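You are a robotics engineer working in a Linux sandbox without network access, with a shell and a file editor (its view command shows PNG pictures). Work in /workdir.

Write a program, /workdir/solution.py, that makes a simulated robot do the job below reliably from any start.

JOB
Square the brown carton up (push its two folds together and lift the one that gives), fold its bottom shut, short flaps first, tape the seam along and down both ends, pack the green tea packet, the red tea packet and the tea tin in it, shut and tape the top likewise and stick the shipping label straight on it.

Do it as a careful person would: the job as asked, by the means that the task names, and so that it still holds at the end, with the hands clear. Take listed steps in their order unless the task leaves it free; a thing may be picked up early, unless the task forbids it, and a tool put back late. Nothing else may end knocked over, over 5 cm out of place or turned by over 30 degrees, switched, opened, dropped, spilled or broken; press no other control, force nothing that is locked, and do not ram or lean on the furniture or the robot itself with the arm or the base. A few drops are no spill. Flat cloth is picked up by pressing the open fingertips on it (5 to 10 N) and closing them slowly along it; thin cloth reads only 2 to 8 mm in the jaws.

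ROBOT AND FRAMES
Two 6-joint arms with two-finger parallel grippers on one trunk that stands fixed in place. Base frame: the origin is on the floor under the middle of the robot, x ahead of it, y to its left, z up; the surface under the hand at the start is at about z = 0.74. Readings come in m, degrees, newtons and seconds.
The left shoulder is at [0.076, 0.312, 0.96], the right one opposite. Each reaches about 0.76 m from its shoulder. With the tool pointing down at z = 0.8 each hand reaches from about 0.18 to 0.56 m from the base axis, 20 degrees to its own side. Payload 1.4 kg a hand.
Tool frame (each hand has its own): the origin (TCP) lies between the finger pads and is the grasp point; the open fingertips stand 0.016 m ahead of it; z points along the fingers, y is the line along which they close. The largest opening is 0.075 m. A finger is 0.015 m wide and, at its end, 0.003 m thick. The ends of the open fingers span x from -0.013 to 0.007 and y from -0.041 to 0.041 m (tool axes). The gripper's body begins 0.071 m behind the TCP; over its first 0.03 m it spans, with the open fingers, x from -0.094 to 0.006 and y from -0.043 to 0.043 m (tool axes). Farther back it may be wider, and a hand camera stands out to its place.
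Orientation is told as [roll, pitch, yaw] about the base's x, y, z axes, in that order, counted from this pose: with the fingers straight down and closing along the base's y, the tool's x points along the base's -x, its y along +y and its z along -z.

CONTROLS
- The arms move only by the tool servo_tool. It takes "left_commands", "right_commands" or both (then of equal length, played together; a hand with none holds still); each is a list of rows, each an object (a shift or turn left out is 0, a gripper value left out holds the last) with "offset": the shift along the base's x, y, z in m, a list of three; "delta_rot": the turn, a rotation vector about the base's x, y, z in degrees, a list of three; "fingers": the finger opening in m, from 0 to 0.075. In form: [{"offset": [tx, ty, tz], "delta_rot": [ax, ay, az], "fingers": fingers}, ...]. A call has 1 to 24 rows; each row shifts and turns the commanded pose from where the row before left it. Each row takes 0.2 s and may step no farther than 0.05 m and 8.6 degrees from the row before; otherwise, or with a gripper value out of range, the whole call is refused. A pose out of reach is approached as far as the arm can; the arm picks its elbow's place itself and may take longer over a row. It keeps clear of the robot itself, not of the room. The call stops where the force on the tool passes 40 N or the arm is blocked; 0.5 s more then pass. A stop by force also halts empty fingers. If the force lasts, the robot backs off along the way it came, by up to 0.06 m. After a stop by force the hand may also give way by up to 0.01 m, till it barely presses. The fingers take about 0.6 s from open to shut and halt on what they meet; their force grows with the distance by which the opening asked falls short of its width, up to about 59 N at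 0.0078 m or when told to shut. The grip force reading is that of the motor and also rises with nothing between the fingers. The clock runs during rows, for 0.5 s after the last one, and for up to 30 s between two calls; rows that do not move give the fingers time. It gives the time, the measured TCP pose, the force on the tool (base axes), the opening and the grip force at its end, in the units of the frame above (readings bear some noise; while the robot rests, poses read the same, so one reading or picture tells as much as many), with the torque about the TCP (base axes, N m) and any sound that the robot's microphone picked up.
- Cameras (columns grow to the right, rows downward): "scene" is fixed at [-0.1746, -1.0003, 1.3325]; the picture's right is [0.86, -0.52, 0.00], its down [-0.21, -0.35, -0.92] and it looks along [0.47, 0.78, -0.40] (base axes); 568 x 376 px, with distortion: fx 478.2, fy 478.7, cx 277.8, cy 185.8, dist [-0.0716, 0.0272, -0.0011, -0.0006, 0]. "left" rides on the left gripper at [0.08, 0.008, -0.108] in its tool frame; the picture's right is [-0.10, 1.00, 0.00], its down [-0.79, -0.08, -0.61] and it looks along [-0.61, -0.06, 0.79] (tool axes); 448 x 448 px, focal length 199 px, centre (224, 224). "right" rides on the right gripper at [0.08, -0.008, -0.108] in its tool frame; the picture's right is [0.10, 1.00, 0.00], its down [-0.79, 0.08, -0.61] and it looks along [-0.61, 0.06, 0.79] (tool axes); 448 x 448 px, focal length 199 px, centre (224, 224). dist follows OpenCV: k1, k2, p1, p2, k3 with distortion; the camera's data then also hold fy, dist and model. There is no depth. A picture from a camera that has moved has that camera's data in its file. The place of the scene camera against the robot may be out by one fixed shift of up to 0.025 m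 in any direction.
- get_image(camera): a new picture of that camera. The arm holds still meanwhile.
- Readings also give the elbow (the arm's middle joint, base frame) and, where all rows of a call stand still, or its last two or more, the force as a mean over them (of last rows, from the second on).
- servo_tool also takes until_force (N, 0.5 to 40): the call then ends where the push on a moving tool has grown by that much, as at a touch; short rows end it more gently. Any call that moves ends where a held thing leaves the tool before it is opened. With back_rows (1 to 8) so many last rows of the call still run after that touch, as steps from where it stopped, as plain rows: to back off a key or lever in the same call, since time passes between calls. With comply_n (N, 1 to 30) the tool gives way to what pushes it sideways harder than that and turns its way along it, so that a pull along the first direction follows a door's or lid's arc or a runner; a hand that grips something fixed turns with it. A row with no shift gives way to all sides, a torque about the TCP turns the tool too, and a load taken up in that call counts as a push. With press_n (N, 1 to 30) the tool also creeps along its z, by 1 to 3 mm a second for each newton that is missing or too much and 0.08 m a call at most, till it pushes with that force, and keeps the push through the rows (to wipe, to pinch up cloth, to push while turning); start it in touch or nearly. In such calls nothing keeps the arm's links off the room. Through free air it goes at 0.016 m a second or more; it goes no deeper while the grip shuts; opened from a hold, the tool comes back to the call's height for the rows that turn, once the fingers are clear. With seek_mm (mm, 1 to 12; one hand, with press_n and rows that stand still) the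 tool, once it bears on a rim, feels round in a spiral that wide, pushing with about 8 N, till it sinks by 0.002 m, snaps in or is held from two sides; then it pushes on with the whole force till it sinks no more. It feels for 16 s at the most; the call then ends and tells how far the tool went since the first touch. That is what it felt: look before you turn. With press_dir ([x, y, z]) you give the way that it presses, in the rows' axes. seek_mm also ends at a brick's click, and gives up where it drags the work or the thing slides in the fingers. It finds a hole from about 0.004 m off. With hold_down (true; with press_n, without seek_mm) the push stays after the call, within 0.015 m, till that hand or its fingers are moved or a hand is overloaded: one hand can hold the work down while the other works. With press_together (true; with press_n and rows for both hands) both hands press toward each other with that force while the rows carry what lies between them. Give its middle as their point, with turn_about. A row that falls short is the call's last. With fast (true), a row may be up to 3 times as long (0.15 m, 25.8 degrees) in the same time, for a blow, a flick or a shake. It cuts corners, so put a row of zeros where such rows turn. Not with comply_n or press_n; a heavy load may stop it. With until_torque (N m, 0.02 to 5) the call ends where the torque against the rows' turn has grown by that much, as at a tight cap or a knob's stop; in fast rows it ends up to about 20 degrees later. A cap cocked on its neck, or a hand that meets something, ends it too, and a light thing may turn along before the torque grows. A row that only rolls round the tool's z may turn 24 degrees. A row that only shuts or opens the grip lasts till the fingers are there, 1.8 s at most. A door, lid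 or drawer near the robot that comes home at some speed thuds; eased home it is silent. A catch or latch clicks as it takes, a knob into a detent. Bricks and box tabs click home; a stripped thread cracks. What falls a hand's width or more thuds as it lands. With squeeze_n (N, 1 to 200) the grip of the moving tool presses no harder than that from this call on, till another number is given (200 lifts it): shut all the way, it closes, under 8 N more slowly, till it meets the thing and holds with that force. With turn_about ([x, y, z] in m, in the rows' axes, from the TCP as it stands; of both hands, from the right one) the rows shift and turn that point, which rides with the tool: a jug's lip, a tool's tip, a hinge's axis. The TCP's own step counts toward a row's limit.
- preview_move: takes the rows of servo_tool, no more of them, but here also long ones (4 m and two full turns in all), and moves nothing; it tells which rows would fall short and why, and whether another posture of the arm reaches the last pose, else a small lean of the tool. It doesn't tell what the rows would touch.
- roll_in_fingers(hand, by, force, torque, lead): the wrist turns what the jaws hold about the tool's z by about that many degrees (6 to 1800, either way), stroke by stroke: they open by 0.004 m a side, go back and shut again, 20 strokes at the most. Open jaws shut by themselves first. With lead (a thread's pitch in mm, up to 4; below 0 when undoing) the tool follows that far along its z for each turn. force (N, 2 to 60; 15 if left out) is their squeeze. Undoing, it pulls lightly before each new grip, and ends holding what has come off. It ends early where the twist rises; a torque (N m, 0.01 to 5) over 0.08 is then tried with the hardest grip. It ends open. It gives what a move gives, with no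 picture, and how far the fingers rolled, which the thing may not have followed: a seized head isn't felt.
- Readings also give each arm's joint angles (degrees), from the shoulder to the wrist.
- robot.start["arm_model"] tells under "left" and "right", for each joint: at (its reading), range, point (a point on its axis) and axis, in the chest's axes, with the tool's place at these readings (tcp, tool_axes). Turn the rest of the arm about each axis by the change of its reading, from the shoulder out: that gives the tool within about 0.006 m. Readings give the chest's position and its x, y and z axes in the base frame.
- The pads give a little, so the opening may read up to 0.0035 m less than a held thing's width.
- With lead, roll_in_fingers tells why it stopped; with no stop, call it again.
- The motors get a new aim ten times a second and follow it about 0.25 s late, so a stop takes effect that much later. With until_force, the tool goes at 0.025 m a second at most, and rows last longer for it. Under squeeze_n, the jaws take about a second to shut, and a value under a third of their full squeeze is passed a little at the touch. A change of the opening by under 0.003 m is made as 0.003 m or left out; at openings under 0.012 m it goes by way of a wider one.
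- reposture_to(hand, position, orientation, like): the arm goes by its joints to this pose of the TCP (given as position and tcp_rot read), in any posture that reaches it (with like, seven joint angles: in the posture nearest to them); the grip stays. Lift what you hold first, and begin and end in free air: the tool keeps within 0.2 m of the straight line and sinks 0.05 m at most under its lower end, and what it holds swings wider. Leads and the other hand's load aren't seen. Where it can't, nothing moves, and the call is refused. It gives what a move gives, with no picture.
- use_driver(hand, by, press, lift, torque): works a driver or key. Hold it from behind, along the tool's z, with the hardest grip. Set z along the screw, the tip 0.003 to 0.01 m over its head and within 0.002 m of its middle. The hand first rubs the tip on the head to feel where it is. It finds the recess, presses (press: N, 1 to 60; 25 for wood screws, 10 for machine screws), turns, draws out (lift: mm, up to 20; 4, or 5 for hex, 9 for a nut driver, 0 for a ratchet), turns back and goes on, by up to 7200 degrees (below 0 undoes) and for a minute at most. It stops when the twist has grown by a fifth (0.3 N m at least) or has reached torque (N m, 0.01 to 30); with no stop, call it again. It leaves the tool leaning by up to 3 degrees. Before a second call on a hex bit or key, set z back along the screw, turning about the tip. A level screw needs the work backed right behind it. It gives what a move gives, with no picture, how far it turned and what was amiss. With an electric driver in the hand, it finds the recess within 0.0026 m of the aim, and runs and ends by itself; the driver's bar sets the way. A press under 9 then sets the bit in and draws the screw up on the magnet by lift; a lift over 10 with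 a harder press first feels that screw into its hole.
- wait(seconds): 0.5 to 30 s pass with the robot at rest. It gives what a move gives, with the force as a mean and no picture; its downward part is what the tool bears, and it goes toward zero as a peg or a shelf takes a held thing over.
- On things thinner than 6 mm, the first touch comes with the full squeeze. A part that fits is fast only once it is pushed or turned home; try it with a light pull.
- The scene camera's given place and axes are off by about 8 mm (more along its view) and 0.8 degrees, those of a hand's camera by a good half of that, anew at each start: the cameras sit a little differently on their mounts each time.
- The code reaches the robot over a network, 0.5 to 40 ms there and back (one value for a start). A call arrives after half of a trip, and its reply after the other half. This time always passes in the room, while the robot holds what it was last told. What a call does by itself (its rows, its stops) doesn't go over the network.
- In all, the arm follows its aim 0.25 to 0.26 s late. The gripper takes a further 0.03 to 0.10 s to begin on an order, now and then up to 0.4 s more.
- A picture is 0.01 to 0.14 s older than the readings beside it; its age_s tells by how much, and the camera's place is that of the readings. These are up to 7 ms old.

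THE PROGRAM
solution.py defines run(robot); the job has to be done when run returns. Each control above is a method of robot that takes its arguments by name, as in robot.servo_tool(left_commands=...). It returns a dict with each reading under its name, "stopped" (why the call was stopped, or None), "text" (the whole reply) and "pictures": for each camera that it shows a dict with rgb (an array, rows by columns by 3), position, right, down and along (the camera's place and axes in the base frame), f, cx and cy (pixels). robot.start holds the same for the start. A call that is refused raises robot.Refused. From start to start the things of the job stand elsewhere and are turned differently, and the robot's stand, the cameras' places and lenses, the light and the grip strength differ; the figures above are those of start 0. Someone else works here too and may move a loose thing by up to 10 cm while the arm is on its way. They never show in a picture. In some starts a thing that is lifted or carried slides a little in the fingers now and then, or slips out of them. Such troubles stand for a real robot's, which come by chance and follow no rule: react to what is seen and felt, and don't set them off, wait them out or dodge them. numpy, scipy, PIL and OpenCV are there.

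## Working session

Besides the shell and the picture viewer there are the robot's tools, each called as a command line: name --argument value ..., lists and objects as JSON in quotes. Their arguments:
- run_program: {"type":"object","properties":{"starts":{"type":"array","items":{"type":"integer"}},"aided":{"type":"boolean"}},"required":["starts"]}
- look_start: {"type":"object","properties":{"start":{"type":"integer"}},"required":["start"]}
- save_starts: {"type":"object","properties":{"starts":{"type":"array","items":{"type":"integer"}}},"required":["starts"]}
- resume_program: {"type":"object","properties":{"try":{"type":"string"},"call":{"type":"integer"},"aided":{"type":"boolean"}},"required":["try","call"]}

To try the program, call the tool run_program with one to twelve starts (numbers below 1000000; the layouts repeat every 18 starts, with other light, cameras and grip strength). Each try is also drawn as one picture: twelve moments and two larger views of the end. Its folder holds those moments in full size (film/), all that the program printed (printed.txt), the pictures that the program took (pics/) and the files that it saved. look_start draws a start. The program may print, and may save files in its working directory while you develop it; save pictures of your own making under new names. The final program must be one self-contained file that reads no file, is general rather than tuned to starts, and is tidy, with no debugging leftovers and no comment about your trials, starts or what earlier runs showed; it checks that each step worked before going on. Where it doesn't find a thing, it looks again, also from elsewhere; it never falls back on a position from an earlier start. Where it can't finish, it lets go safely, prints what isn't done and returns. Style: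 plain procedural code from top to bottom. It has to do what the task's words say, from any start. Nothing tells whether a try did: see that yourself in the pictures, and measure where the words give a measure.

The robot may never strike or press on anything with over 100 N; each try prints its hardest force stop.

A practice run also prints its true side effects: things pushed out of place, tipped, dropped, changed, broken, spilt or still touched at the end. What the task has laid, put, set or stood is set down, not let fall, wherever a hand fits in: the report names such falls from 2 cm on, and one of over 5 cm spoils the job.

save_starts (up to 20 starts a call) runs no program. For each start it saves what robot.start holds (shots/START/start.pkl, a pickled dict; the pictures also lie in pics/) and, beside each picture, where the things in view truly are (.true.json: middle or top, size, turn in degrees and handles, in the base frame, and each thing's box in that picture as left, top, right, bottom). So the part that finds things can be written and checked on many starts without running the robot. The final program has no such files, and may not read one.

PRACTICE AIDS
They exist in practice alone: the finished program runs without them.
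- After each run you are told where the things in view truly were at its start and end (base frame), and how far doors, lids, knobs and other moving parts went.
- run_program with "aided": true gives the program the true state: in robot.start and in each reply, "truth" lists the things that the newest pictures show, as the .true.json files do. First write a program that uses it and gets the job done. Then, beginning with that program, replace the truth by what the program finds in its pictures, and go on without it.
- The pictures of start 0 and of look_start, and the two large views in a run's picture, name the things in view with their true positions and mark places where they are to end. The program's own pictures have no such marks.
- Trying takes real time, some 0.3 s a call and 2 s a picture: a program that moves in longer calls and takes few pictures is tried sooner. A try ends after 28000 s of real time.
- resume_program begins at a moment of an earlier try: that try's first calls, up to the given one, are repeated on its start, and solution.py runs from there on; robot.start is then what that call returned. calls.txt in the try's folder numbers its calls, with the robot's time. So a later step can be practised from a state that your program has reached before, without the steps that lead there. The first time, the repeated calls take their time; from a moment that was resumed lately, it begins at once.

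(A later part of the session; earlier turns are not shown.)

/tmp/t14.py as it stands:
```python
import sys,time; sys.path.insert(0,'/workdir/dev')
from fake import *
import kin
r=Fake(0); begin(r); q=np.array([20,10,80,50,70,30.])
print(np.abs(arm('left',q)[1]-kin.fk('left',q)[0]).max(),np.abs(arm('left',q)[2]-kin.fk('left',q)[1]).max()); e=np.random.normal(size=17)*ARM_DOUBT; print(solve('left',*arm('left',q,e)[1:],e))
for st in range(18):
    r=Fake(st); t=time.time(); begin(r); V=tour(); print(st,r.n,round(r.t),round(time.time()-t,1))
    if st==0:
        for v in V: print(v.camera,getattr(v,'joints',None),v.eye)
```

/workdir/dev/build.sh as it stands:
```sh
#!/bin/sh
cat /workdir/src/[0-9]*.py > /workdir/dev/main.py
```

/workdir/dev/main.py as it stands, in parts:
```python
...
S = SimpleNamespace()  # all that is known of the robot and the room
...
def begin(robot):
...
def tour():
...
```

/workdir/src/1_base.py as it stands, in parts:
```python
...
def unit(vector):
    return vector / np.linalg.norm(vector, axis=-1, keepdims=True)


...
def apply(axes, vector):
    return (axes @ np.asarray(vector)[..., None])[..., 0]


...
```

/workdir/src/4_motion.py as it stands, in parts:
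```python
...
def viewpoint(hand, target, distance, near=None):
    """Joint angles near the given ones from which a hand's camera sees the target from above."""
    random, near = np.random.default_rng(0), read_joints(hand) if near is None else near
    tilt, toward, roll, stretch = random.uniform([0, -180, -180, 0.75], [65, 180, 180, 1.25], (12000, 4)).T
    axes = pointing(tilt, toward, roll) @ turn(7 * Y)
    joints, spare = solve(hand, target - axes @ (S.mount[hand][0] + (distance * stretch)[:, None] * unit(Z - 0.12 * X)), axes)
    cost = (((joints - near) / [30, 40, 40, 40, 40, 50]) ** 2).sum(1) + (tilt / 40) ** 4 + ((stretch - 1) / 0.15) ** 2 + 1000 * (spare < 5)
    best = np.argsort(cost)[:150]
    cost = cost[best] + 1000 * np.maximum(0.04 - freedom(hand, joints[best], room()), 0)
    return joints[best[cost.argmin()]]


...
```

```bash
cd /workdir; python3 - <<'E'
p='src/4_motion.py'; s=open(p).read()
s=s.replace("target - axes @ (S.mount[hand][0] + (distance * stretch)[:, None] * unit(Z - 0.12 * X)), axes)","target - apply(axes, S.mount[hand][0] + (distance * stretch)[:, None] * S.mount[hand][1][:, 2]), axes)")
open(p,'w').write(s)
E
dev/build.sh; python3 /tmp/t14.py; cat dev/job.py
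```

```text
0.0 1.1102230246251565e-16
(array([20., 10., 80., 50., 70., 30.]), np.float64(37.99999999999998))
0 28 68 0.4
left [37.049  3.899 91.299 84.504 90.402 36.45 ] [0.166 0.481 1.128]
right [32.213 17.694 87.464 74.449 89.875 31.612] [ 0.236 -0.121  1.073]
right [-34.716   5.211 104.779  66.197  89.636   1.498] [ 0.206 -0.407  1.056]
scene None [-0.175 -1.     1.333]
right [-4.643 12.789 99.75  71.028 78.199 54.696] [ 0.307 -0.238  1.034]
right [-19.076  -1.743 112.244  66.263  92.765 -48.944] [ 0.214 -0.453  1.054]
right [33.766 15.864 88.515 74.252 90.941 93.27 ] [ 0.279 -0.004  1.081]
right [ 24.113   0.157 110.377  65.531  89.003  -5.812] [ 0.214 -0.254  1.055]
right [ 24.153  20.936  80.621  74.328  74.567 -72.946] [ 0.428 -0.278  1.116]
left [ -7.725  -2.078 111.23   72.318  72.296   4.218] [0.194 0.28  1.067]
left [-30.69   18.845  81.663  63.489 101.652  87.195] [0.462 0.216 1.122]
left [-32.15   13.777  86.879  69.348  63.614 -77.344] [0.254 0.021 1.151]
left [-56.802  24.157  85.979  59.535 106.702   9.94 ] [0.252 0.089 1.031]
left [-40.357  36.659  66.903  60.175  87.96   59.105] [0.446 0.114 1.025]
scene None [-0.175 -1.     1.333]
1 28 68 0.4
2 28 68 0.3
3 28 67 0.3
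4 28 67 0.3
5 28 68 0.3
6 28 67 0.3
7 28 68 0.3
8 28 68 0.3
9 28 67 0.3
10 28 67 0.3
11 28 68 0.3
12 28 68 0.3
13 28 67 0.3
14 28 67 0.3
15 28 68 0.3
16 28 68 0.3
17 28 68 0.3
from lib import *
def flat():
    pic('scene'); c,R,th=true_box(); return c,R[:,0]
def drag(target):
    c,a=flat(); yaw=np.degrees(np.arctan2(a[1],a[0]))-90
    R=rot([0,-12,yaw]); R1=rot([0,-12,0])
    move(right=jpath('right',tip([*c[:2],0.80],R,0.075)))
    t=tip([*c[:2],0.77],R); move(right=t); settle(right=t)
    touch('right',[0,0,-0.03]); move(right=rel('right',[0,0,-0.002]))
    move(right=(G.cmd['right'][0]+[*(target-c[:2]),0],rv([0,0,-yaw])@G.cmd['right'][1]),v=0.015)
    move(right=rel('right',[0,0,0.06],0.0)); boxnote('dragged')
def open_up():
    for hr in (0.002,0.004,0.001):
        c,a=flat(); c[2]=0.742; A=c+0.18*a; C=c-0.18*a
        RL=rot([-35,-8,15]); RR=rot([0,-8,-15])
        move(left=jpath('left',tip(A+0.011*a+0.07*Z,RL,0.0)))
        move(right=tip(C-0.015*a+0.06*Z,RR,0.0))
        tl=tip(A+0.011*a+0.018*Z,RL);tr=tip(C-0.015*a+0.018*Z,RR)
        move(left=tl,right=tr); settle(left=tl,right=tr)
        touch('left',[0,0,-0.03]);touch('right',[0,0,-0.03])
        pl=pose('left')[0];pr=pose('right')[0]+[0,0,hr]; hands('touch')
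        move(left=loaded('left',pl,RL,[0,0,-10]),right=(pr+[0,0,0.001],RR))
        for k in range(6):
            pr[1]=pose('right')[0][1]+0.01
            move(right=corr('right',pr,RR))
            if force('right')[1]<-4.5: break
        hands('pinch')
        z0=pr[2]; dz=G.cmd['right'][0][2]-pr[2]
        for F in (5,10,15,20,25,30):
            pr[1]=pose('right')[0][1]; pr[2]=z0+0.0004*F
            p,R=loaded('right',pr,RR,[0,F,0])
            if F>5: dz+=0.7*(zz-pose('right')[0][2])
            zz=pr[2]
            r=move(left=loaded('left',pl,RL,[0,-F*0.7,-10]),right=(p+[0,0,dz],R))
            if F>10: both(F)
            if r['stopped'] or true_box()[2]>4: break
        if true_box()[2]>4: break
        move(left=(pose('left')[0]+[0,0.0,0.002],RL),right=(pose('right')[0]+[0,-0.005,-0.005],RR))
        move(left=rel('left',[0,0.01,0.0]),right=rel('right',[0,-0.015,0.0]))
        move(left=rel('left',[0,0,0.06]),right=rel('right',[0,0,0.06]))
    t0=tippos('right'); th0=np.radians(5.7)
    B=t0+0.15*np.array([0,np.cos(th0),-np.sin(th0)])
    def arc(a,F,R,r):
        t=np.radians(a); return push('right',B+r*np.array([0,-np.cos(t),np.sin(t)]),R,[0,F,0])
    for a,F in ((10,20),(15,14),(22,10),(30,8),(45,6),(60,4),(75,3),(90,3),(96,3)):
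        move(left=loaded('left',pl,RL,[0,-F*0.7,-10]),right=arc(a,F,rot([a*0.33,-8,-15]),0.15-a*0.0002),v=0.02); boxnote(a)
    move(right=[arc(a,0,rot([30,-8,-15]),0.132) for a in (85,70,55,40)],v=0.015); boxnote('back')
    move(right=rel('right',[0,-0.02,0.04]))
    return pl,RL
def crease(pl,RL):
    move(right=rel('right',[0,-0.07,0.03],0.06))
    move(left=(pl+0.003*Z,RL)); pl=pl-0.06*Y
    move(left=(pl+0.004*Z,RL),v=0.01); settle(left=(pl+0.003*Z,RL)); move(left=rel('left',[0,0,-0.006]))
    pic('scene'); c,Rb,th=true_box(); a=Rb[:,0]; boxnote('shifted'); hands()
    w=lambda t:-a*np.cos(np.radians(t))+Z*np.sin(np.radians(t))
    B=c-0.075*w(th)-0.105*a
    def low(t,out=0):
        R=rot([40,-15,-10]); n=-a*np.sin(np.radians(t))-Z*np.cos(np.radians(t))
        return B+0.117*w(t)+(0.0033+out)*n+0.03*R[:,1],R
    def top(t):
        R=rot([np.interp(t,[95,125],[40,5]),-15,-10])
        return B+0.15*w(t)+0.046*a+0.0033*Z-0.03*R[:,1],R
    p,R=low(th,0.012)
    move(right=[tip(p-0.05*R[:,2],R),tip(p,R)]); settle(right=tip(p,R))
    move(right=[push('right',*low(t),2.5*a) for t in (55,70,85)]+[push('right',*top(92),2.5*a-8*Z)],v=0.015); boxnote(92); hands()
    move(left=[(pl+0.01*Z+0.008*Y,RL),(pl+[0,0.01,0.18],RL),(pl+[0,0.06,0.22],RL)]); boxnote('left off')
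    for t in (100,110,120,130,135):
        move(right=push('right',*top(t),np.interp(t,[90,110],[2.5,1])*a-8*Z),v=0.015); boxnote(t); hands()
    pause(30); pause(30); boxnote('held')
    p,R=top(135)
    move(right=[push('right',top(t)[0],R,-3*Z) for t in (125,115,105,95)],v=0.01); boxnote('up')
    move(right=rel('right',[0,0,0.04],0.0)); boxnote('free')
    for k in range(2): pause(8); boxnote('free')
def clamp(h,a,phi,beta=55):
    s=1 if h=='left' else -1; b=np.radians(beta)
    return rv(phi*a)@frame(-s*np.cos(b)*a+np.sin(b)*np.cross(a,Z),x=-Z)
def tumble(ext,off,target,psi=88,F=5,skew=0.0,ph=(35,80),box=None):
    """ext: (near,far,down,up) extents about the centre; off: pinch point (forward,up) from the centre"""
    if box is None:
        pic('scene'); c,Rb,th=true_box(); a=Rb[:,0]*np.sign(Rb[1,0]); a[2]=0; a=unit(a)
    else: c,a=box
    f=np.cross(a,Z)
    P=c+off[0]*f+off[1]*Z; S=dict(left=1,right=-1)
    def both_at(P,a,phi,gap,F,turn=0):
        sk=rv(turn*a)@Z*skew
        return {h:push(h,P+S[h]*((0.108+gap)*a-sk),clamp(h,a,phi),-S[h]*F*a,0.0) for h in S}
    p0,p1=ph
    T=both_at(P+0.1*Z,a,p0+10,0.05,0)
    move(left=jpath('left',T['left']),right=jpath('right',T['right']))
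    T=both_at(P,a,p0,0.02,0); move(**T); settle(**T); hands('beside')
    E={h:G.cmd[h][0]-T[h][0] for h in S}
    def go(W,**kw): move(**{h:[(w[h][0]+E[h],)+w[h][1:] for w in W] for h in S},**kw)
    go([both_at(P,a,p0,0.0,F)],v=0.008); hands('pinched'); boxnote()
    a1=rv([0,0,psi])@X; f1=np.cross(a1,Z)
    corners=np.array([[x-off[0],z-off[1]] for x in (-ext[0],ext[1]) for z in (-ext[2],ext[3])])
    def turned(d,v):
        d=np.radians(d); return np.array([v[0]*np.cos(d)+v[1]*np.sin(d),-v[0]*np.sin(d)+v[1]*np.cos(d)])
    height=lambda d:0.74-min(turned(d,k)[1] for k in corners)
    Q=np.array([*target,0])+turned(90,off)[0]*f1; top=max(height(d) for d in range(91))+0.015
    W=[]
    for k in np.linspace(0,1,7)[1:]:
        p=P+(Q-P)*k; p[2]=P[2]+(top-P[2])*k
        W.append(both_at(p,unit(a+(a1-a)*k),p0+(p1-p0)*k,0,F,90*k))
    go(W,v=0.012,w=4); hands('turned'); boxnote(); pic('scene')
    Q=Q+height(90)*Z
    go([both_at(Q,a1,p1,0,F,90)],v=0.006); hands('down'); boxnote(); pic('scene')
    go([both_at(Q,a1,p1,0.025,0,90)],v=0.008); boxnote('let go')
    go([both_at(Q+0.08*Z,a1,p1-25,0.06,0,90)]); pic('scene'); boxnote()
SIDE=dict(left=1,right=-1)
def standing():
    pic('scene'); c,Rb,th=true_box(); a=Rb[:,0]*np.sign(Rb[1,0]); a[2]=0; a=unit(a)
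    return c,a,np.cross(a,Z)
def poke(h,a,gam,fwd=0,roll=0):
    s=SIDE[h]; g=np.radians(gam)
    return rv(-fwd*a)@frame(-s*a*np.sin(g)-Z*np.cos(g),x=s*a)@rv([0,0,-s*roll])
def fold_short(hold=20,end=140):
    c,a,f=standing()
    def at(t,r,out=0,gam=32,F=0):
        t=np.radians(t); T={}
        for h,s in SIDE.items():
            w=Z*np.cos(t)-s*a*np.sin(t); n=s*a*np.cos(t)+Z*np.sin(t)
            T[h]=push(h,c+0.047*Z+s*0.105*a+r*w+(0.004+out)*n,poke(h,a,gam,20,10),-F*n,0.0)
        return T
    T=at(0,0.075,0.05); move(**{h:jpath(h,T[h]) for h in T})
    T=at(0,0.055,0.015); move(**T); settle(**T); hands('beside')
    E={h:G.cmd[h][0]-T[h][0] for h in T}
    def go(W,**kw): move(**{h:[(w[h][0]+E[h],)+w[h][1:] for w in W] for h in SIDE},**kw)
    for t in (0,30,60,90,115,end):
        go([at(t,np.interp(t,[0,90,140],[0.055,0.05,0.045]),F=2)],v=0.012); boxnote(t); hands()
    pic('scene'); pause(hold)
    go([at(t,0.045) for t in (115,90,70)]+[at(60,0.05,0.02),at(0,0.11,0.02)],v=0.012); pic('scene'); boxnote('free'); pause(3); boxnote()
def fold_long(hold=10):
    c,a,f=standing(); D=dict(left=-f,right=f); R={h:poke(h,a,50,25,30) for h in SIDE}
    def pt(h,t,r,out=0):
        t=np.radians(t); w=Z*np.cos(t)-D[h]*np.sin(t); n=D[h]*np.cos(t)+Z*np.sin(t)
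        return c+0.0505*Z+0.075*D[h]+r*w+(0.005+out)*n+0.003*SIDE[h]*a,n
    def at(t,r,out=0,F=0): return {h:push(h,pt(h,t,r,out)[0],R[h],-F*pt(h,t,r,out)[1],0.0) for h in SIDE}
    T=at(0,0.11,0.03); move(**{h:jpath(h,T[h]) for h in T})
    T=at(0,0.06,0.015); move(**T); settle(**T); hands('beside')
    E={h:G.cmd[h][0]-T[h][0] for h in T}
    def go(W,**kw): move(**{h:[(w[h][0]+E[h],)+w[h][1:] for w in W] for h in SIDE},**kw)
    for t in (0,12,24,36,48,60,72,84,91):
        r=np.interp(t,[0,50,90],[0.06,0.06,0.052])
        go([at(t,r,F=np.interp(t,[0,45],[1.5,6]))],v=0.012); boxnote(t)
        e={h:pt(h,t,r)[0]-tippos(h) for h in SIDE}; note((e['left']*1000).round(),(e['right']*1000).round(),force('left'),force('right'))
        for h in SIDE: E[h]=E[h]+0.6*e[h]
    pic('scene'); pause(hold)
    go([at(t,0.055,F=2) for t in (70,50,30)]+[at(20,0.055,0.02),at(0,0.11,0.03)],v=0.012); pic('scene'); boxnote('free'); pause(3); boxnote()
def fetch_gun():
    ux=rv([0,0,11])@X; H=np.array([0.409,-0.537,0.772])+0.045*ux; R=rv([0,0,28])@TG
    move(right=jpath('right',(np.array([0.40,-0.45,1.0]),rot([0,-10,-30]),0.075),(H+[0,0,0.13],R,0.075)))
    move(right=(H,R)); settle(right=(H,R))
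    move(right=(None,None,0.0)); move(right=(None,None,0.0))
    move(right=rel('right',[0,0,0.15]),v=0.02); note(gunstate(),G.last['right_finger_gap'])
def hold_flaps(c,a,s=0.065,F=14):
    R=rv([0,0,12])@poke('left',a,45); P=c+s*a+0.054*Z
    move(left=jpath('left',tip(P+0.08*Z,R,0.075))); t=tip(P+0.04*Z,R); move(left=t); settle(left=t)
    E=G.cmd['left'][0]-t[0]
    W=[push('left',P+z*Z,R,-f*Z) for z,f in ((0.02,4),(0.0,8),(0,F))]
    move(left=[(w[0]+E,w[1]) for w in W],v=0.01); hands('held'); boxnote()
GW=4.5
def gun_to(P,psi,al,F=(0,0,0)):
    """command with the gun's weight allowed for"""
    Rg=gunR(psi,al); P=np.array(P,float); p=P-Rg@ROLLER; R=Rg@TG
    q=ik('right',p,R); J=fk('right',q)[2]; F=np.asarray(F,float); W=GW*Z
    dq=J.T@np.r_[F+W,np.cross(P-p,F)+np.cross(Rg@[0.048,0.015,0],W)]/KQ+G.dq
    return fk('right',q+np.degrees(dq))[:2]
G.dq=np.zeros(6)
def gun_settle(P,psi,al):
    move(right=gun_to(P,psi,al))
    G.dq=G.dq+0.9*np.radians(ik('right',*gun(P,psi,al))-ik('right',*pose('right')))
    move(right=gun_to(P,psi,al)); note('settled',np.degrees(G.dq).round(1),gunstate())
def shift(target,psi,F=4,phi=45,dz=0.02):
    c,a,f=standing(); P=c+dz*Z; a1=rv([0,0,psi])@X; Q=np.array([*target,P[2]])
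    def at(P,a,gap,F): return {h:push(h,P+s*(0.108+gap)*a,clamp(h,a,phi),-s*F*a,0.0) for h,s in SIDE.items()}
    T=at(P+0.1*Z,a,0.05,0); move(**{h:jpath(h,T[h]) for h in T})
    T=at(P,a,0.02,0); move(**T); settle(**T); E={h:G.cmd[h][0]-T[h][0] for h in T}
    def go(W,**kw): move(**{h:[(w[h][0]+E[h],)+w[h][1:] for w in W] for h in SIDE},**kw)
    go([at(P,a,0,F)],v=0.008)
    go([at(P+(Q-P)*k+0.004*Z,unit(a+(a1-a)*k),0,F) for k in (0.25,0.5,0.75,1)]+[at(Q,a1,0,F)],v=0.01,w=3)
    go([at(Q,a1,0.025,0)],v=0.008); go([at(Q+0.1*Z,a1,0.06,0)]); boxnote('shifted')
def stroke1(c,a,al0=100):
    f=np.cross(a,Z); psi=np.degrees(np.arctan2(a[1],a[0]))
    P=c-0.2*a+0.12*Z
    move(right=jpath("right",gun_to(P,psi,60))); move(right=gun_path(P-0.07*Z,psi,80)); gun_settle(c-0.15*a,psi,al0)
    P=c-0.12*a
    for F in (2,5,8,11):
        move(right=gun_to(P,psi,al0,F*a),v=0.006); note(F,gunstate())
        if G.heard: break
    for z,F,al in ((0.02,7,al0),(0.04,5,al0),(0.054,2,al0-5)):
        move(right=gun_to(P+z*Z,psi,al,F*a),v=0.006); note(z,gunstate())
    pic('scene')
    for s,z,F,al in ((-0.118,0.064,0,95),(-0.105,0.064,3,85),(-0.08,0.064,7,75),(-0.05,0.064,7,75),(-0.02,0.064,7,75)):
        move(right=gun_to(c+s*a+z*Z,psi,al,-F*Z),v=0.008); note(s,gunstate())
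    boxnote(); pic('scene'); pic('left')
def gun_path(P,psi,al,n=6):
    p0,R0_=G.cmd['right']; p1,R1=gun_to(P,psi,al); o=TG.T@ROLLER
    w=Rot.from_matrix(R1@R0_.T).as_rotvec(degrees=True); W=[]
    for k in np.linspace(0,1,n+1)[1:]:
        R=rv(k*w)@R0_; W.append(((p0+R0_@o)*(1-k)+(p1+R1@o)*k-R@o,R))
    return W
def shift2(target,psi,beta,F=4,phi=45,dz=0.02):
    c,a,f=standing(); P=c+dz*Z; a1=rv([0,0,psi])@X; Q=np.array([*target,P[2]])
    def at(P,a,gap,F): return {h:push(h,P+s*(0.108+gap)*a,clamp(h,a,phi,beta[h]),-s*F*a,0.0) for h,s in SIDE.items()}
    T=at(P+0.1*Z,a,0.05,0); move(**{h:jpath(h,T[h]) for h in T})
    T=at(P,a,0.02,0); move(**T); settle(**T); E={h:G.cmd[h][0]-T[h][0] for h in T}
    def go(W,**kw): move(**{h:[(w[h][0]+E[h],)+w[h][1:] for w in W] for h in SIDE},**kw)
    go([at(P,a,0,F)],v=0.008)
    go([at(P+(Q-P)*k+0.004*Z,unit(a+(a1-a)*k),0,F) for k in (0.25,0.5,0.75,1)]+[at(Q,a1,0,F)],v=0.01,w=3)
    go([at(Q,a1,0.025,0)],v=0.008); go([at(Q+0.1*Z,a1,0.06,0)]); boxnote('shifted')
def aim(tilt,head,roll):
    z=np.sin(np.radians(tilt))*(rv([0,0,head])@X)-np.cos(np.radians(tilt))*Z
    return frame(z,x=-Z)@rv([0,0,roll])
def hold_flaps2(c,a,s=0.065,F=14):
    R=poke('left',a,45); P=c+s*a+0.054*Z
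    move(left=jpath('left',tip(P+0.08*Z,R,0.075))); t=tip(P+0.04*Z,R); move(left=t); settle(left=t)
    E=G.cmd['left'][0]-t[0]
    W=[push('left',P+z*Z,R,-f*Z) for z,f in ((0.02,4),(0.0,8),(0,F))]
    move(left=[(w[0]+E,w[1]) for w in W],v=0.01); hands('held'); boxnote()
def gun_back():
    ux=rv([0,0,11])@X; H=np.array([0.409,-0.537,0.772])+0.045*ux; R=rv([0,0,22])@TG
    move(right=jpath('right',(H+[0,0,0.25],R)),v=0.03,w=6); move(right=(H+[0,0,0.04],R)); note(gunstate())
    move(right=(H+[0,0,0.005],R),v=0.006); note(gunstate()); move(right=(None,None,0.06)); move(right=rel('right',[0,0,0.12])); pic('scene'); note(gunstate(),G.truth.get('red tape gun',{}).get('yaw'))
```

```bash
cd /workdir; python3 - <<'E'
p='src/4_motion.py'; s=open(p).read()
s=s.replace("(distance * stretch)[:, None] * S.mount[hand][1][:, 2])","(distance * stretch)[:, None] * unit(Z - 0.12 * X))")
open(p,'w').write(s)
E
dev/build.sh; python3 /tmp/t14.py | head -18; cat dev/lib.py | head -120; cat dev/mont.py; cat solution.py
```

```text
0.0 1.1102230246251565e-16
(array([20., 10., 80., 50., 70., 30.]), np.float64(37.999999999999986))
0 28 71 0.4
left [37.049  3.899 91.299 84.504 90.402 36.45 ] [0.166 0.481 1.128]
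right [32.213 17.694 87.464 74.449 89.875 31.612] [ 0.236 -0.121  1.073]
right [-35.74    4.018  90.785  59.383  94.619  -5.194] [ 0.244 -0.45   1.09 ]
scene None [-0.175 -1.     1.333]
right [-3.11   5.168 88.529 70.464 62.588 47.955] [ 0.315 -0.264  1.084]
right [ -5.513  -4.845  99.892  67.462 103.849 -63.934] [ 0.299 -0.42   1.097]
right [27.475  3.295 90.93  75.267 69.57  94.362] [ 0.297 -0.07   1.097]
right [ 16.215  -1.2    98.222  57.727 102.721  -3.67 ] [ 0.264 -0.243  1.08 ]
right [ 44.753  17.872  74.301  79.6    82.689 -71.011] [ 0.384 -0.155  1.142]
left [-15.06    3.102  89.877  65.382  78.339  -9.902] [0.261 0.22  1.105]
left [-39.388   8.748  86.491  65.061  82.741  75.439] [0.393 0.173 1.111]
left [-13.996  19.427  77.648  70.238  72.667 -70.658] [0.352 0.097 1.133]
left [-58.452  21.278  71.717  56.326 104.28  -27.703] [ 0.209 -0.007  1.071]
left [-55.738  27.12   61.676  62.413  86.521  47.264] [0.352 0.036 1.101]
scene None [-0.175 -1.     1.333]
import re, numpy as np, cv2, time, json, pickle
from kin import *
np.set_printoptions(precision=4,suppress=True,linewidth=200)
class S: pass
G=S()
def init(robot):
    G.heard=None
    G.robot=robot; G.last=robot.start; G.truth={}; G.log=open('log.txt','w',buffering=1); G.n=0; G.rec=open('rec.jsonl','w',buffering=1); G.notes=open('notes.txt','w',buffering=1)
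    take(robot.start)
    G.cmd={h:pose(h) for h in ('left','right')}
    if robot.start.get('t',1)>0:
        import glob
        best=(9,None,None)
        for f in sorted(glob.glob('/workdir/runs/*/rec.jsonl')):
            for l in open(f):
                r=json.loads(l); dt=robot.start["t"]-r.get("t",-9)
                if -0.9<dt<0.9 and 'cmd' in r:
                    e=np.linalg.norm(np.subtract(r['position'],robot.start[r['h']+'_position']))+0.002*abs(dt)
                    if e<=best[0]: best=(e,f,r)
        if best[0]<0.006:
            for h in best[2]['cmd']: G.cmd[h]=(np.array(best[2]['cmd'][h][0]),np.array(best[2]['cmd'][h][1]))
        note('resumed',best[:2]); assert best[0]<0.006
def log(*a): print(*a,file=G.log)
def take(r):
    if 'left_position' in r: G.last=r
    if r.get('truth'): G.truth={}
    for t in r.get('truth') or []:
        G.truth[t['name'].replace('brown carton ','')+(str(t.get('size',[0])[0]) if 0 else '')]=t
    return r
def pose(h): return np.array(G.last[h+'_position']),rot(G.last[h+'_tcp_rot'])
def force(h): return np.array(G.last[h+'_contact_force'])
def state(h):
    r=G.last
    return f"{h[0]} p={r[h+'_position']} r={r[h+'_tcp_rot']} F={r[h+'_contact_force']} g={r[h+'_finger_gap']}/{r[h+'_gripper_force']}"
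def servo(**kw):
    r=take(G.robot.servo_tool(**kw)); G.n+=1
    m=re.search(r'heard: (.*)',r['text'])
    if m: note('  HEARD',m.group(1)[:60],[k for k in r if 'hear' in k or 'sound' in k]); G.heard=m.group(1)
    return r
def rows_for(start,pts,ns):
    rows=[];p0,R0_=start
    for (p,R,g),n in zip(pts,ns):
        d=(p-p0)/n; w=Rot.from_matrix(R@R0_.T).as_rotvec(degrees=True)/n
        for k in range(n):
            row=dict(offset=d.tolist(),delta_rot=w.tolist())
            if g is not None: row['fingers']=float(g)
            rows.append(row)
        p0,R0_=p,R
    return rows
def move(left=None,right=None,v=0.035,w=8,tag='',**kw):
    """each hand: list of (p,R,g) waypoints (None keeps)"""
    P={h:x if isinstance(x,list) else [x] for h,x in (('left',left),('right',right)) if x is not None}
    m=max(len(x) for x in P.values()); ns=[1]*m
    for h in P:
        cur=G.cmd[h]; out=[]
        for i in range(m):
            x=P[h][min(i,len(P[h])-1)]
            p=cur[0] if x[0] is None else np.array(x[0],float); R=cur[1] if len(x)<2 or x[1] is None else x[1]
            g=x[2] if len(x)>2 else None
            a=np.degrees(Rot.from_matrix(R@cur[1].T).magnitude())
            ns[i]=max(ns[i],int(np.ceil(max(np.linalg.norm(p-cur[0])/v,a/w)-1e-6)))
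            if margin(h,p,R)<0: note('  !! out of range',h,p,rpy_of(R),ik(h,p,R)); raise RuntimeError('range')
            out.append((p,R,g)); cur=(p,R)
        P[h]=out
    rows={h:rows_for(G.cmd[h],P[h],ns) for h in P}
    N=sum(ns)
    for i in range(0,N,24):
        r=servo(**{h+'_commands':rows[h][i:i+24] for h in P},**kw)
        if r['stopped']: break
    for h in P:
        G.cmd[h]=P[h][-1][:2] if not r['stopped'] else pose(h)
    if r['stopped'] and 'held thing' in r['stopped']:
        note('  (stop)',r['stopped'][:80])
        k=i+int(re.search(r'row (\d+)',r['stopped']).group(1)); j=min(int(np.searchsorted(np.cumsum(ns),k)),m-1)
        return move(**{h:P[h][j:] for h in P},v=v,w=w,tag=tag,**kw)
    if r['stopped'] and 'until_force' not in kw: note('  STOP',r['stopped'][:120])
    for h in P:
        G.rec.write(json.dumps(dict(t=r['t'],cmd={k:[x.tolist() for x in G.cmd[k]] for k in G.cmd},n=G.n,h=h,tag=tag,cp=list(G.cmd[h][0]),cr=list(Rot.from_matrix(G.cmd[h][1]).as_rotvec()),stopped=r['stopped'],**{k:r[h+'_'+k] for k in ('position','tcp_rot','contact_force','wrist_torque','joint angles','finger_gap')}))+'\n')
        log(f"[{G.n}] {tag} t={r['t']} cmd={P[h][-1][0]}",state(h),(r['stopped'] or '')[:90],extra(r) if h==list(P)[-1] else '')
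    return r
def extra(r):
    return ' | '.join(l[:150] for l in r['text'].split('\n') if not l.startswith(('t:','left_','right_','chest','left joints','right joints','stops so far','stopped in')))+' '+carton()
def pic(cam):
    r=take(G.robot.get_image(camera=cam)); G.n+=1
    log(f'[{G.n}] pic',cam)
    return r['pictures'][cam]
def carton():
    T=G.truth
    return ' '.join(f"{''.join(w[0] for w in k.split())}={T[k]['now']:.1f}" for k in sorted(T) if 'now' in T[k] and abs(T[k]['now'])>0.7 and k not in ('back wall','right wall'))+' C='+str([T.get('brown carton',{}).get(k) for k in ('centre','yaw','tilt')])

def tip(p,R,g=None): return (np.array(p,float)-R[:,2]*0.016,R,g)
def tippos(h):
    p,R=pose(h); return p+R[:,2]*0.016
def rel(h,d=(0,0,0),g=None): return (G.cmd[h][0]+np.array(d,float),G.cmd[h][1],g)
def touch(h,d,f=6,tag='touch'):
    p0,R=G.cmd[h]; d=np.array(d,float)
    r=move(**{h:(p0+d,R)},until_force=f,v=0.005,tag=tag)
    if r['stopped']:
        u=unit(d); G.cmd[h]=(p0+u*((pose(h)[0]-p0)@u),R)
    return r

def err(h,p,R):
    pm,Rm=pose(h)
    return np.asarray(p)-pm,Rot.from_matrix(R@Rm.T).as_rotvec(degrees=True)
def corr(h,p,R,push=(0,0,0),k=0.9,free=None):
    e,w=err(h,p,R)
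    if free is not None: e=e-free*(e@free)
    return (G.cmd[h][0]+k*e+np.asarray(push),rv(k*w)@G.cmd[h][1])
def note(*a): print(f'[{G.n}]',*a,file=G.notes)
def brief(h): return f"{h[0]} tip={tippos(h).round(4)} r={np.round(G.last[h+'_tcp_rot']).astype(int)} F={np.round(force(h)).astype(int)}"
def both(tag=''): note(tag,brief('left'),brief('right'),carton())
KQ=np.array([300,330,200,20,13,9.])
def loaded(h,p,R,F,at=0.016):
    """command that makes the tip at (p,R) push with F"""
    q=ik(h,p,R); J=fk(h,q)[2]; F=np.asarray(F,float)
    dq=J.T@np.r_[F,np.cross(R[:,2]*at,F)]/KQ
    return fk(h,q+np.degrees(dq))[:2]
def settle(**T):
    move(**{h:corr(h,*t[:2]) for h,t in T.items()})
def look(h,P,d,x=None,dist=0.16):
import sys,cv2,glob,numpy as np,os
# mont.py run pattern [cols] [scale] [x0 y0 x1 y1] ; pattern may be comma list of indexes
run=sorted(glob.glob(f'/workdir/runs/{sys.argv[1]}*'))[-1]
fs=[]
for pat in sys.argv[2].split(','):
    fs+=sorted(glob.glob(f'{run}/{pat}' if '/' in pat or pat.endswith('g') else f'{run}/pics/{pat}*.png'))
cols=int(sys.argv[3]) if len(sys.argv)>3 else 3
sc=float(sys.argv[4]) if len(sys.argv)>4 else 1
ims=[]
for f in fs:
    im=cv2.imread(f)
    if len(sys.argv)>5:
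        x0,y0,x1,y1=map(int,sys.argv[5:9]); im=im[y0:y1,x0:x1]
    im=cv2.resize(im,None,fx=sc,fy=sc,interpolation=cv2.INTER_CUBIC if sc>1 else cv2.INTER_AREA)
    cv2.putText(im,os.path.basename(f)[:-4],(3,14),0,0.5,(0,255,255),1)
    ims.append(im)
H=max(i.shape[0] for i in ims);W=max(i.shape[1] for i in ims)
rows=(len(ims)+cols-1)//cols
M=np.zeros((rows*H,cols*W,3),np.uint8)
for k,i in enumerate(ims): M[k//cols*H:k//cols*H+i.shape[0],k%cols*W:k%cols*W+i.shape[1]]=i
cv2.imwrite('/workdir/pics/a.png',M); print(len(ims),M.shape)
import sys; sys.path.insert(0,'/workdir/dev')
from job import *
from col import balls
PARK=dict(left=(np.array([0.25,0.45,1.05]),aim(30,30,0),0.075),right=(np.array([0.22,-0.52,1.05]),aim(30,-50,0),0.075))
def poses(h,n,rng):
    out=[]
    while len(out)<n:
        T=np.array([0.47,-0.22 if h=='right' else rng.uniform(-0.2,0.0),0.76])+rng.uniform(-0.04,0.04,3)
        R=aim(rng.uniform(0,55),rng.uniform(-70,70) if h=='right' else rng.uniform(-100,0),rng.uniform(-100,100))
        d=R@unit([-0.2,0,1]); p=T-d*rng.uniform(0.3,0.45)-R@[0.08,0,-0.108]
        if margin(h,p,R)<8: continue
        B=balls(h,p,R,0.075)[:23]
        if (B[:,2]-B[:,3]).min()<0.9 or (B[:,0]+B[:,3]).max()>0.56 or B[:,0].min()<0.17: continue
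        out.append((p,R))
    return out
def run(robot):
    init(robot); rng=np.random.default_rng(1); D=[]
    for h,o in (('right','left'),('left','right')):
        move(**{o:jpath(o,PARK[o])})
        for k,t in enumerate(poses(h,14,rng)):
            move(**{h:jpath(h,t)},v=0.045)
            if k%3==0: move(**{h:(None,None,0.0 if k%2 else 0.075)})
            P=pic(h); D.append(dict(h=h,pic=P,cmd=G.cmd[h],last={k:v for k,v in G.last.items() if k!='pictures'}))
    move(left=jpath('left',PARK['left']))
    P=pic('scene'); D.append(dict(h='scene',pic=P,last={k:v for k,v in G.last.items() if k!='pictures'}))
    pickle.dump(D,open('cal.pkl','wb'))
```

```bash
cd /workdir; cat > dev/spy.py <<'E'
"""dev wrapper: logs calls and truth"""
import sys,pickle,time,json,numpy as np; sys.path.insert(0,'/workdir/dev')
import main as M
from main import *
np.set_printoptions(precision=4,suppress=True,linewidth=220)
class Spy:
    def __init__(s,robot):
        s.r=robot; s.start=robot.start; s.Refused=robot.Refused; s.truth={}; s.all={}; s.n=0; s.t=robot.start.get('t',0)
        s.f=open('notes.txt','w',buffering=1); s.take(robot.start)
    def take(s,r):
        if r.get('truth'):
            s.truth={t['name'].replace('brown carton ',''):t for t in r['truth']}; s.all.update(s.truth)
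        if 't' in r: s.t=r['t']
        return r
    def note(s,*a): print(f'[{s.n} {s.t:.0f}s]',*a,file=s.f)
    def __getattr__(s,k):
        def call(**kw):
            r=s.take(getattr(s.r,k)(**kw)); s.n+=1
            if r.get('stopped') and 'until_force' not in kw: s.note('  STOP',r['stopped'][:150])
            if r.get('heard'): s.note('  HEARD',str(r['heard'])[:80])
            return r
        return call
E
cat > solution.py <<'E'
import sys; sys.path.insert(0,'/workdir/dev')
from spy import *
def run(robot):
    spy=Spy(robot); begin(spy)
    V=tour()
    pickle.dump(dict(views=V,truth=spy.all,S={k:v for k,v in vars(S).items() if k not in('robot',)}),open('survey.pkl','wb'))
E
```

```text
(no output)
```

run_program --starts '[0,4,7,9]' --aided true

```text
start 0: the program ran to its end; ended at 77 s after 41 calls; force stops 0; side effects: none; picture: runs/046_start0/film.png
truly, at the start (base frame, m): brown carton middle [0.43, -0.141, 0.742], turned -91.0 degrees; tea packet middle [0.379, 0.246, 0.768], turned -91.0 degrees; brown carton inside top [0.385, -0.141, 0.818], turned -91.0 degrees; tea packet middle [0.376, 0.084, 0.768], turned -91.0 degrees; tea tin middle [0.378, 0.165, 0.768], turned -91.0 degrees; shipping label middle [0.548, 0.162, 0.823], turned -91.0 degrees; brown carton left bottom flap middle [0.345, -0.11, 0.748], turned to 0.0 degrees (shut 90.0, open 0.0); brown carton front bottom flap middle [0.341, -0.14, 0.742], turned to 0.0 degrees (shut 90.0, open 0.0); brown carton left wall middle [0.43, -0.111, 0.748], turned to 2.0 degrees (shut 90.0, open 0.0); brown carton back bottom flap middle [0.339, -0.29, 0.751], turned to 0.0 degrees (shut 90.0, open 0.0); brown carton left top flap middle [0.515, -0.112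, 0.748], turned to 0.0 degrees (shut 90.0, open 0.0); brown carton back wall middle [0.427, -0.291, 0.751], turned to 178.0 degrees (shut 90.0, open 0.0); brown carton right bottom flap middle [0.342, -0.32, 0.744], turned to -0.0 degrees (shut 90.0, open 0.0); brown carton front top flap middle [0.519, -0.143, 0.742], turned to 0.0 degrees (shut 90.0, open 0.0); brown carton right wall middle [0.427, -0.321, 0.744], turned to 2.0 degrees (shut 90.0, open 0.0); brown carton back top flap middle [0.516, -0.292, 0.751], turned to 0.0 degrees (shut 90.0, open 0.0)
truly, at the end (base frame, m): brown carton middle [0.43, -0.141, 0.742], turned -91.0 degrees; tea packet middle [0.379, 0.246, 0.768], turned -91.0 degrees; brown carton inside top [0.385, -0.141, 0.818], turned -91.0 degrees; tea packet middle [0.376, 0.084, 0.768], turned -91.0 degrees; tea tin middle [0.378, 0.165, 0.768], turned -91.0 degrees; shipping label middle [0.548, 0.162, 0.823], turned -91.0 degrees; brown carton back bottom flap middle [0.339, -0.29, 0.751], turned to 0.0 degrees (shut 90.0, open 0.0); brown carton right bottom flap middle [0.342, -0.32, 0.744], turned to -0.0 degrees (shut 90.0, open 0.0); brown carton back wall middle [0.427, -0.291, 0.751], turned to 178.0 degrees (shut 90.0, open 0.0); brown carton right wall middle [0.427, -0.321, 0.744], turned to 2.0 degrees (shut 90.0, open 0.0); tea towel middle [0.479, 0.396, 0.768], its own corners [[0.487, 0.495, 0.749], [0.587, 0.453, 0.745], [0.543, 0.396, 0.775], [0.363, 0.404, 0.745]], 17% lying open; washing tub middle [0.496, 0.415, 0.77], turned -90.0 degrees; brown carton right top flap middle [0.512, -0.323, 0.744], turned to -0.0 degrees (shut 90.0, open 0.0); red tape gun middle [0.499, -0.506, 0.777], turned 9.0 degrees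; brown carton back top flap middle [0.516, -0.292, 0.751], turned to 0.0 degrees (shut 90.0, open 0.0); brown carton front bottom flap middle [0.341, -0.14, 0.742], turned to 0.0 degrees (shut 90.0, open 0.0)
truly, parts that move: brown carton left bottom flap turns from 90 (shut) to 0 (open) degrees: 0 at the start, 0 to 0 on the way, 0 at the end; brown carton front bottom flap turns from 90 (shut) to 0 (open) degrees: 0 at the start, 0 to 0 on the way, 0 at the end; brown carton left wall turns from 90 (shut) to 0 (open) degrees: 2 at the start, 2 to 2 on the way, 2 at the end; brown carton back bottom flap turns from 90 (shut) to 0 (open) degrees: 0 at the start, 0 to 0 on the way, 0 at the end; brown carton left top flap turns from 90 (shut) to 0 (open) degrees: 0 at the start, 0 to 0 on the way, 0 at the end; brown carton back wall turns from 90 (shut) to 0 (open) degrees: 178 at the start, 178 to 178 on the way, 178 at the end; brown carton right bottom flap turns from 90 (shut) to 0 (open) degrees: -0 at the start, -0 to -0 on the way, -0 at the end; brown carton front top flap turns from 90 (shut) to 0 (open) degrees: 0 at the start, 0 to 0 on the way, 0 at the end

start 4: the program ran to its end; ended at 76 s after 41 calls; force stops 0; side effects: none; picture: runs/046_start4/film.png
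truly, at the start (base frame, m): tea packet middle [0.468, 0.041, 0.768], turned -87.0 degrees; brown carton inside top [0.496, -0.276, 0.818], turned -103.0 degrees; tea packet middle [0.476, -0.121, 0.768], turned -87.0 degrees; tea tin middle [0.472, -0.04, 0.768], turned -87.0 degrees; shipping label middle [0.642, -0.032, 0.823], turned -87.0 degrees; brown carton left bottom flap middle [0.463, -0.238, 0.748], turned to 0.0 degrees (shut 90.0, open 0.0); brown carton front bottom flap middle [0.453, -0.266, 0.742], turned to 0.0 degrees (shut 90.0, open 0.0); brown carton back bottom flap middle [0.42, -0.413, 0.751], turned to 0.0 degrees (shut 90.0, open 0.0); brown carton left wall middle [0.546, -0.257, 0.748], turned to 2.0 degrees (shut 90.0, open 0.0); brown carton right bottom flap middle [0.417, -0.443, 0.744], turned to -0.0 degrees (shut 90.0, open 0.0); brown carton back wall middle [0.506, -0.432, 0.751], turned to 178.0 degrees (shut 90.0, open 0.0); brown carton right wall middle [0.5, -0.462, 0.744], turned to 2.0 degrees (shut 90.0, open 0.0); brown carton left top flap middle [0.629, -0.275, 0.748], turned to 0.0 degrees (shut 90.0, open 0.0); tea towel middle [0.579, 0.196, 0.768], its own corners [[0.587, 0.295, 0.749], [0.687, 0.252, 0.745], [0.643, 0.196, 0.775], [0.463, 0.204, 0.745]], 17% lying open; brown carton front top flap middle [0.626, -0.305, 0.742], turned to 0.0 degrees (shut 90.0, open 0.0); parts board middle [0.572, -0.035, 0.744], turned -87.0 degrees
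truly, at the end (base frame, m): brown carton middle [0.539, -0.286, 0.742], turned -103.0 degrees; tea packet middle [0.468, 0.041, 0.768], turned -87.0 degrees; brown carton inside top [0.496, -0.276, 0.818], turned -103.0 degrees; tea packet middle [0.476, -0.121, 0.768], turned -87.0 degrees; tea tin middle [0.472, -0.04, 0.768], turned -87.0 degrees; shipping label middle [0.642, -0.032, 0.823], turned -87.0 degrees; brown carton back bottom flap middle [0.42, -0.413, 0.751], turned to 0.0 degrees (shut 90.0, open 0.0); brown carton right bottom flap middle [0.417, -0.443, 0.744], turned to -0.0 degrees (shut 90.0, open 0.0); brown carton front bottom flap middle [0.453, -0.266, 0.742], turned to 0.0 degrees (shut 90.0, open 0.0); brown carton left bottom flap middle [0.463, -0.238, 0.748], turned to 0.0 degrees (shut 90.0, open 0.0); brown carton back wall middle [0.506, -0.432, 0.751], turned to 178.0 degrees (shut 90.0, open 0.0); brown carton right wall middle [0.5, -0.462, 0.744], turned to 2.0 degrees (shut 90.0, open 0.0); brown carton left wall middle [0.546, -0.257, 0.748], turned to 2.0 degrees (shut 90.0, open 0.0); tea towel middle [0.579, 0.196, 0.768], its own corners [[0.587, 0.295, 0.749], [0.687, 0.252, 0.745], [0.643, 0.196, 0.775], [0.463, 0.204, 0.745]], 17% lying open
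truly, parts that move: brown carton left bottom flap turns from 90 (shut) to 0 (open) degrees: 0 at the start, 0 to 0 on the way, 0 at the end; brown carton front bottom flap turns from 90 (shut) to 0 (open) degrees: 0 at the start, 0 to 0 on the way, 0 at the end; brown carton back bottom flap turns from 90 (shut) to 0 (open) degrees: 0 at the start, 0 to 0 on the way, 0 at the end; brown carton left wall turns from 90 (shut) to 0 (open) degrees: 2 at the start, 2 to 2 on the way, 2 at the end; brown carton right bottom flap turns from 90 (shut) to 0 (open) degrees: -0 at the start, -0 to -0 on the way, -0 at the end; brown carton back wall turns from 90 (shut) to 0 (open) degrees: 178 at the start, 178 to 178 on the way, 178 at the end; brown carton right wall turns from 90 (shut) to 0 (open) degrees: 2 at the start, 2 to 2 on the way, 2 at the end; brown carton left top flap turns from 90 (shut) to 0 (open) degrees: 0 at the start, 0 to 0 on the way, 0 at the end

start 7: the program ran to its end; ended at 78 s after 41 calls; force stops 0; side effects: none; picture: runs/046_start7/film.png
truly, at the start (base frame, m): brown carton middle [0.418, -0.145, 0.742], turned -108.0 degrees; tea packet middle [0.29, 0.197, 0.768], turned -90.0 degrees; brown carton inside top [0.376, -0.132, 0.818], turned -108.0 degrees; tea packet middle [0.29, 0.035, 0.768], turned -90.0 degrees; tea tin middle [0.29, 0.116, 0.768], turned -90.0 degrees; shipping label middle [0.46, 0.116, 0.823], turned -90.0 degrees; brown carton left bottom flap middle [0.347, -0.091, 0.748], turned to 0.0 degrees (shut 90.0, open 0.0); brown carton front bottom flap middle [0.334, -0.118, 0.742], turned to 0.0 degrees (shut 90.0, open 0.0); parts board middle [0.39, 0.116, 0.744], turned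 -90.0 degrees; brown carton left wall middle [0.428, -0.117, 0.748], turned to 2.0 degrees (shut 90.0, open 0.0); label feeder middle [0.486, 0.116, 0.785], turned -90.0 degrees; brown carton back bottom flap middle [0.288, -0.261, 0.751], turned to 0.0 degrees (shut 90.0, open 0.0); brown carton back wall middle [0.373, -0.288, 0.751], turned to 178.0 degrees (shut 90.0, open 0.0); brown carton left top flap middle [0.508, -0.142, 0.748], turned to 0.0 degrees (shut 90.0, open 0.0); brown carton right bottom flap middle [0.283, -0.291, 0.744], turned to -0.0 degrees (shut 90.0, open 0.0); brown carton front top flap middle [0.503, -0.172, 0.742], turned to 0.0 degrees (shut 90.0, open 0.0)
truly, at the end (base frame, m): tea packet middle [0.29, 0.197, 0.768], turned -90.0 degrees; brown carton inside top [0.376, -0.132, 0.818], turned -108.0 degrees; tea packet middle [0.29, 0.035, 0.768], turned -90.0 degrees; tea tin middle [0.29, 0.116, 0.768], turned -90.0 degrees; shipping label middle [0.46, 0.116, 0.823], turned -90.0 degrees; tea towel middle [0.379, 0.346, 0.768], its own corners [[0.387, 0.445, 0.749], [0.487, 0.402, 0.745], [0.443, 0.346, 0.775], [0.263, 0.354, 0.745]], 17% lying open; washing tub middle [0.396, 0.365, 0.77], turned -90.0 degrees; brown carton right wall middle [0.363, -0.317, 0.744], turned to 2.0 degrees (shut 90.0, open 0.0); brown carton back wall middle [0.373, -0.288, 0.751], turned to 178.0 degrees (shut 90.0, open 0.0); brown carton right bottom flap middle [0.283, -0.291, 0.744], turned to -0.0 degrees (shut 90.0, open 0.0); brown carton back bottom flap middle [0.288, -0.261, 0.751], turned to 0.0 degrees (shut 90.0, open 0.0); brown carton right top flap middle [0.444, -0.343, 0.744], turned to -0.0 degrees (shut 90.0, open 0.0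); brown carton back top flap middle [0.457, -0.315, 0.751], turned to 0.0 degrees (shut 90.0, open 0.0); red tape gun middle [0.385, -0.547, 0.777], turned 0.0 degrees; parts board middle [0.386, -0.55, 0.744], turned -90.0 degrees; brown carton front bottom flap middle [0.334, -0.118, 0.742], turned to 0.0 degrees (shut 90.0, open 0.0)
truly, parts that move: brown carton left bottom flap turns from 90 (shut) to 0 (open) degrees: 0 at the start, 0 to 0 on the way, 0 at the end; brown carton front bottom flap turns from 90 (shut) to 0 (open) degrees: 0 at the start, 0 to 0 on the way, 0 at the end; brown carton left wall turns from 90 (shut) to 0 (open) degrees: 2 at the start, 2 to 2 on the way, 2 at the end; brown carton back bottom flap turns from 90 (shut) to 0 (open) degrees: 0 at the start, 0 to 0 on the way, 0 at the end; brown carton back wall turns from 90 (shut) to 0 (open) degrees: 178 at the start, 178 to 178 on the way, 178 at the end; brown carton left top flap turns from 90 (shut) to 0 (open) degrees: 0 at the start, 0 to 0 on the way, 0 at the end; brown carton right bottom flap turns from 90 (shut) to 0 (open) degrees: -0 at the start, -0 to -0 on the way, -0 at the end; brown carton front top flap turns from 90 (shut) to 0 (open) degrees: 0 at the start, 0 to 0 on the way, 0 at the end

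start 9: the program ran to its end; ended at 76 s after 41 calls; force stops 0; side effects: none; picture: runs/046_start9/film.png
truly, at the start (base frame, m): tea packet middle [0.606, -0.044, 0.768], turned 82.0 degrees; brown carton inside top [0.449, -0.223, 0.818], turned -85.0 degrees; tea packet middle [0.628, 0.116, 0.768], turned 82.0 degrees; tea tin middle [0.617, 0.036, 0.768], turned 82.0 degrees; shipping label middle [0.449, 0.06, 0.823], turned 82.0 degrees; brown carton left bottom flap middle [0.406, -0.197, 0.748], turned to 0.0 degrees (shut 90.0, open 0.0); brown carton front bottom flap middle [0.405, -0.227, 0.742], turned to 0.0 degrees (shut 90.0, open 0.0); brown carton left wall middle [0.491, -0.19, 0.748], turned to 2.0 degrees (shut 90.0, open 0.0); brown carton back bottom flap middle [0.418, -0.377, 0.751], turned to 0.0 degrees (shut 90.0, open 0.0); brown carton right bottom flap middle [0.425, -0.406, 0.744], turned to -0.0 degrees (shut 90.0, open 0.0); brown carton back wall middle [0.507, -0.369, 0.751], turned to 178.0 degrees (shut 90.0, open 0.0); tea towel middle [0.529, 0.296, 0.768], its own corners [[0.537, 0.395, 0.749], [0.637, 0.352, 0.745], [0.593, 0.296, 0.775], [0.413, 0.304, 0.745]], 17% lying open; brown carton left top flap middle [0.576, -0.182, 0.748], turned to 0.0 degrees (shut 90.0, open 0.0); brown carton right wall middle [0.509, -0.399, 0.744], turned to 2.0 degrees (shut 90.0, open 0.0); brown carton front top flap middle [0.582, -0.212, 0.742], turned to 0.0 degrees (shut 90.0, open 0.0); label feeder middle [0.423, 0.063, 0.785], turned 82.0 degrees
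truly, at the end (base frame, m): brown carton middle [0.494, -0.22, 0.742], turned -85.0 degrees; tea packet middle [0.606, -0.044, 0.768], turned 82.0 degrees; brown carton inside top [0.449, -0.223, 0.818], turned -85.0 degrees; tea packet middle [0.628, 0.116, 0.768], turned 82.0 degrees; tea tin middle [0.617, 0.036, 0.768], turned 82.0 degrees; shipping label middle [0.449, 0.06, 0.823], turned 82.0 degrees; brown carton back bottom flap middle [0.418, -0.377, 0.751], turned to 0.0 degrees (shut 90.0, open 0.0); brown carton right bottom flap middle [0.425, -0.406, 0.744], turned to -0.0 degrees (shut 90.0, open 0.0); brown carton front bottom flap middle [0.405, -0.227, 0.742], turned to 0.0 degrees (shut 90.0, open 0.0); brown carton back wall middle [0.507, -0.369, 0.751], turned to 178.0 degrees (shut 90.0, open 0.0); brown carton left bottom flap middle [0.406, -0.197, 0.748], turned to 0.0 degrees (shut 90.0, open 0.0); brown carton right wall middle [0.509, -0.399, 0.744], turned to 2.0 degrees (shut 90.0, open 0.0); tea towel middle [0.529, 0.296, 0.768], its own corners [[0.537, 0.395, 0.749], [0.637, 0.352, 0.745], [0.593, 0.296, 0.775], [0.413, 0.304, 0.745]], 17% lying open; washing tub middle [0.546, 0.315, 0.77], turned -90.0 degrees; brown carton left wall middle [0.491, -0.19, 0.748], turned to 2.0 degrees (shut 90.0, open 0.0); brown carton back top flap middle [0.595, -0.361, 0.751], turned to 0.0 degrees (shut 90.0, open 0.0)
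truly, parts that move: brown carton left bottom flap turns from 90 (shut) to 0 (open) degrees: 0 at the start, 0 to 0 on the way, 0 at the end; brown carton front bottom flap turns from 90 (shut) to 0 (open) degrees: 0 at the start, 0 to 0 on the way, 0 at the end; brown carton left wall turns from 90 (shut) to 0 (open) degrees: 2 at the start, 2 to 2 on the way, 2 at the end; brown carton back bottom flap turns from 90 (shut) to 0 (open) degrees: 0 at the start, 0 to 0 on the way, 0 at the end; brown carton right bottom flap turns from 90 (shut) to 0 (open) degrees: -0 at the start, -0 to -0 on the way, -0 at the end; brown carton back wall turns from 90 (shut) to 0 (open) degrees: 178 at the start, 178 to 178 on the way, 178 at the end; brown carton left top flap turns from 90 (shut) to 0 (open) degrees: 0 at the start, 0 to 0 on the way, 0 at the end; brown carton right wall turns from 90 (shut) to 0 (open) degrees: 2 at the start, 2 to 2 on the way, 2 at the end
```

```bash
cd /workdir; ls runs/046_start0/pics | head -40; python3 dev/mont.py 046_start0 "0" 4 0.8
```

```text
000_left.json
000_left.png
000_right.json
000_right.png
000_scene.json
000_scene.png
005_right.json
005_right.png
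006_scene.json
006_scene.png
009_right.json
009_right.png
014_right.json
014_right.png
019_right.json
019_right.png
023_right.json
023_right.png
027_right.json
027_right.png
032_left.json
032_left.png
036_left.json
036_left.png
041_left.json
041_left.png
045_left.json
045_left.png
049_left.json
049_left.png
052_scene.json
052_scene.png
16 (1432, 1816, 3)
```

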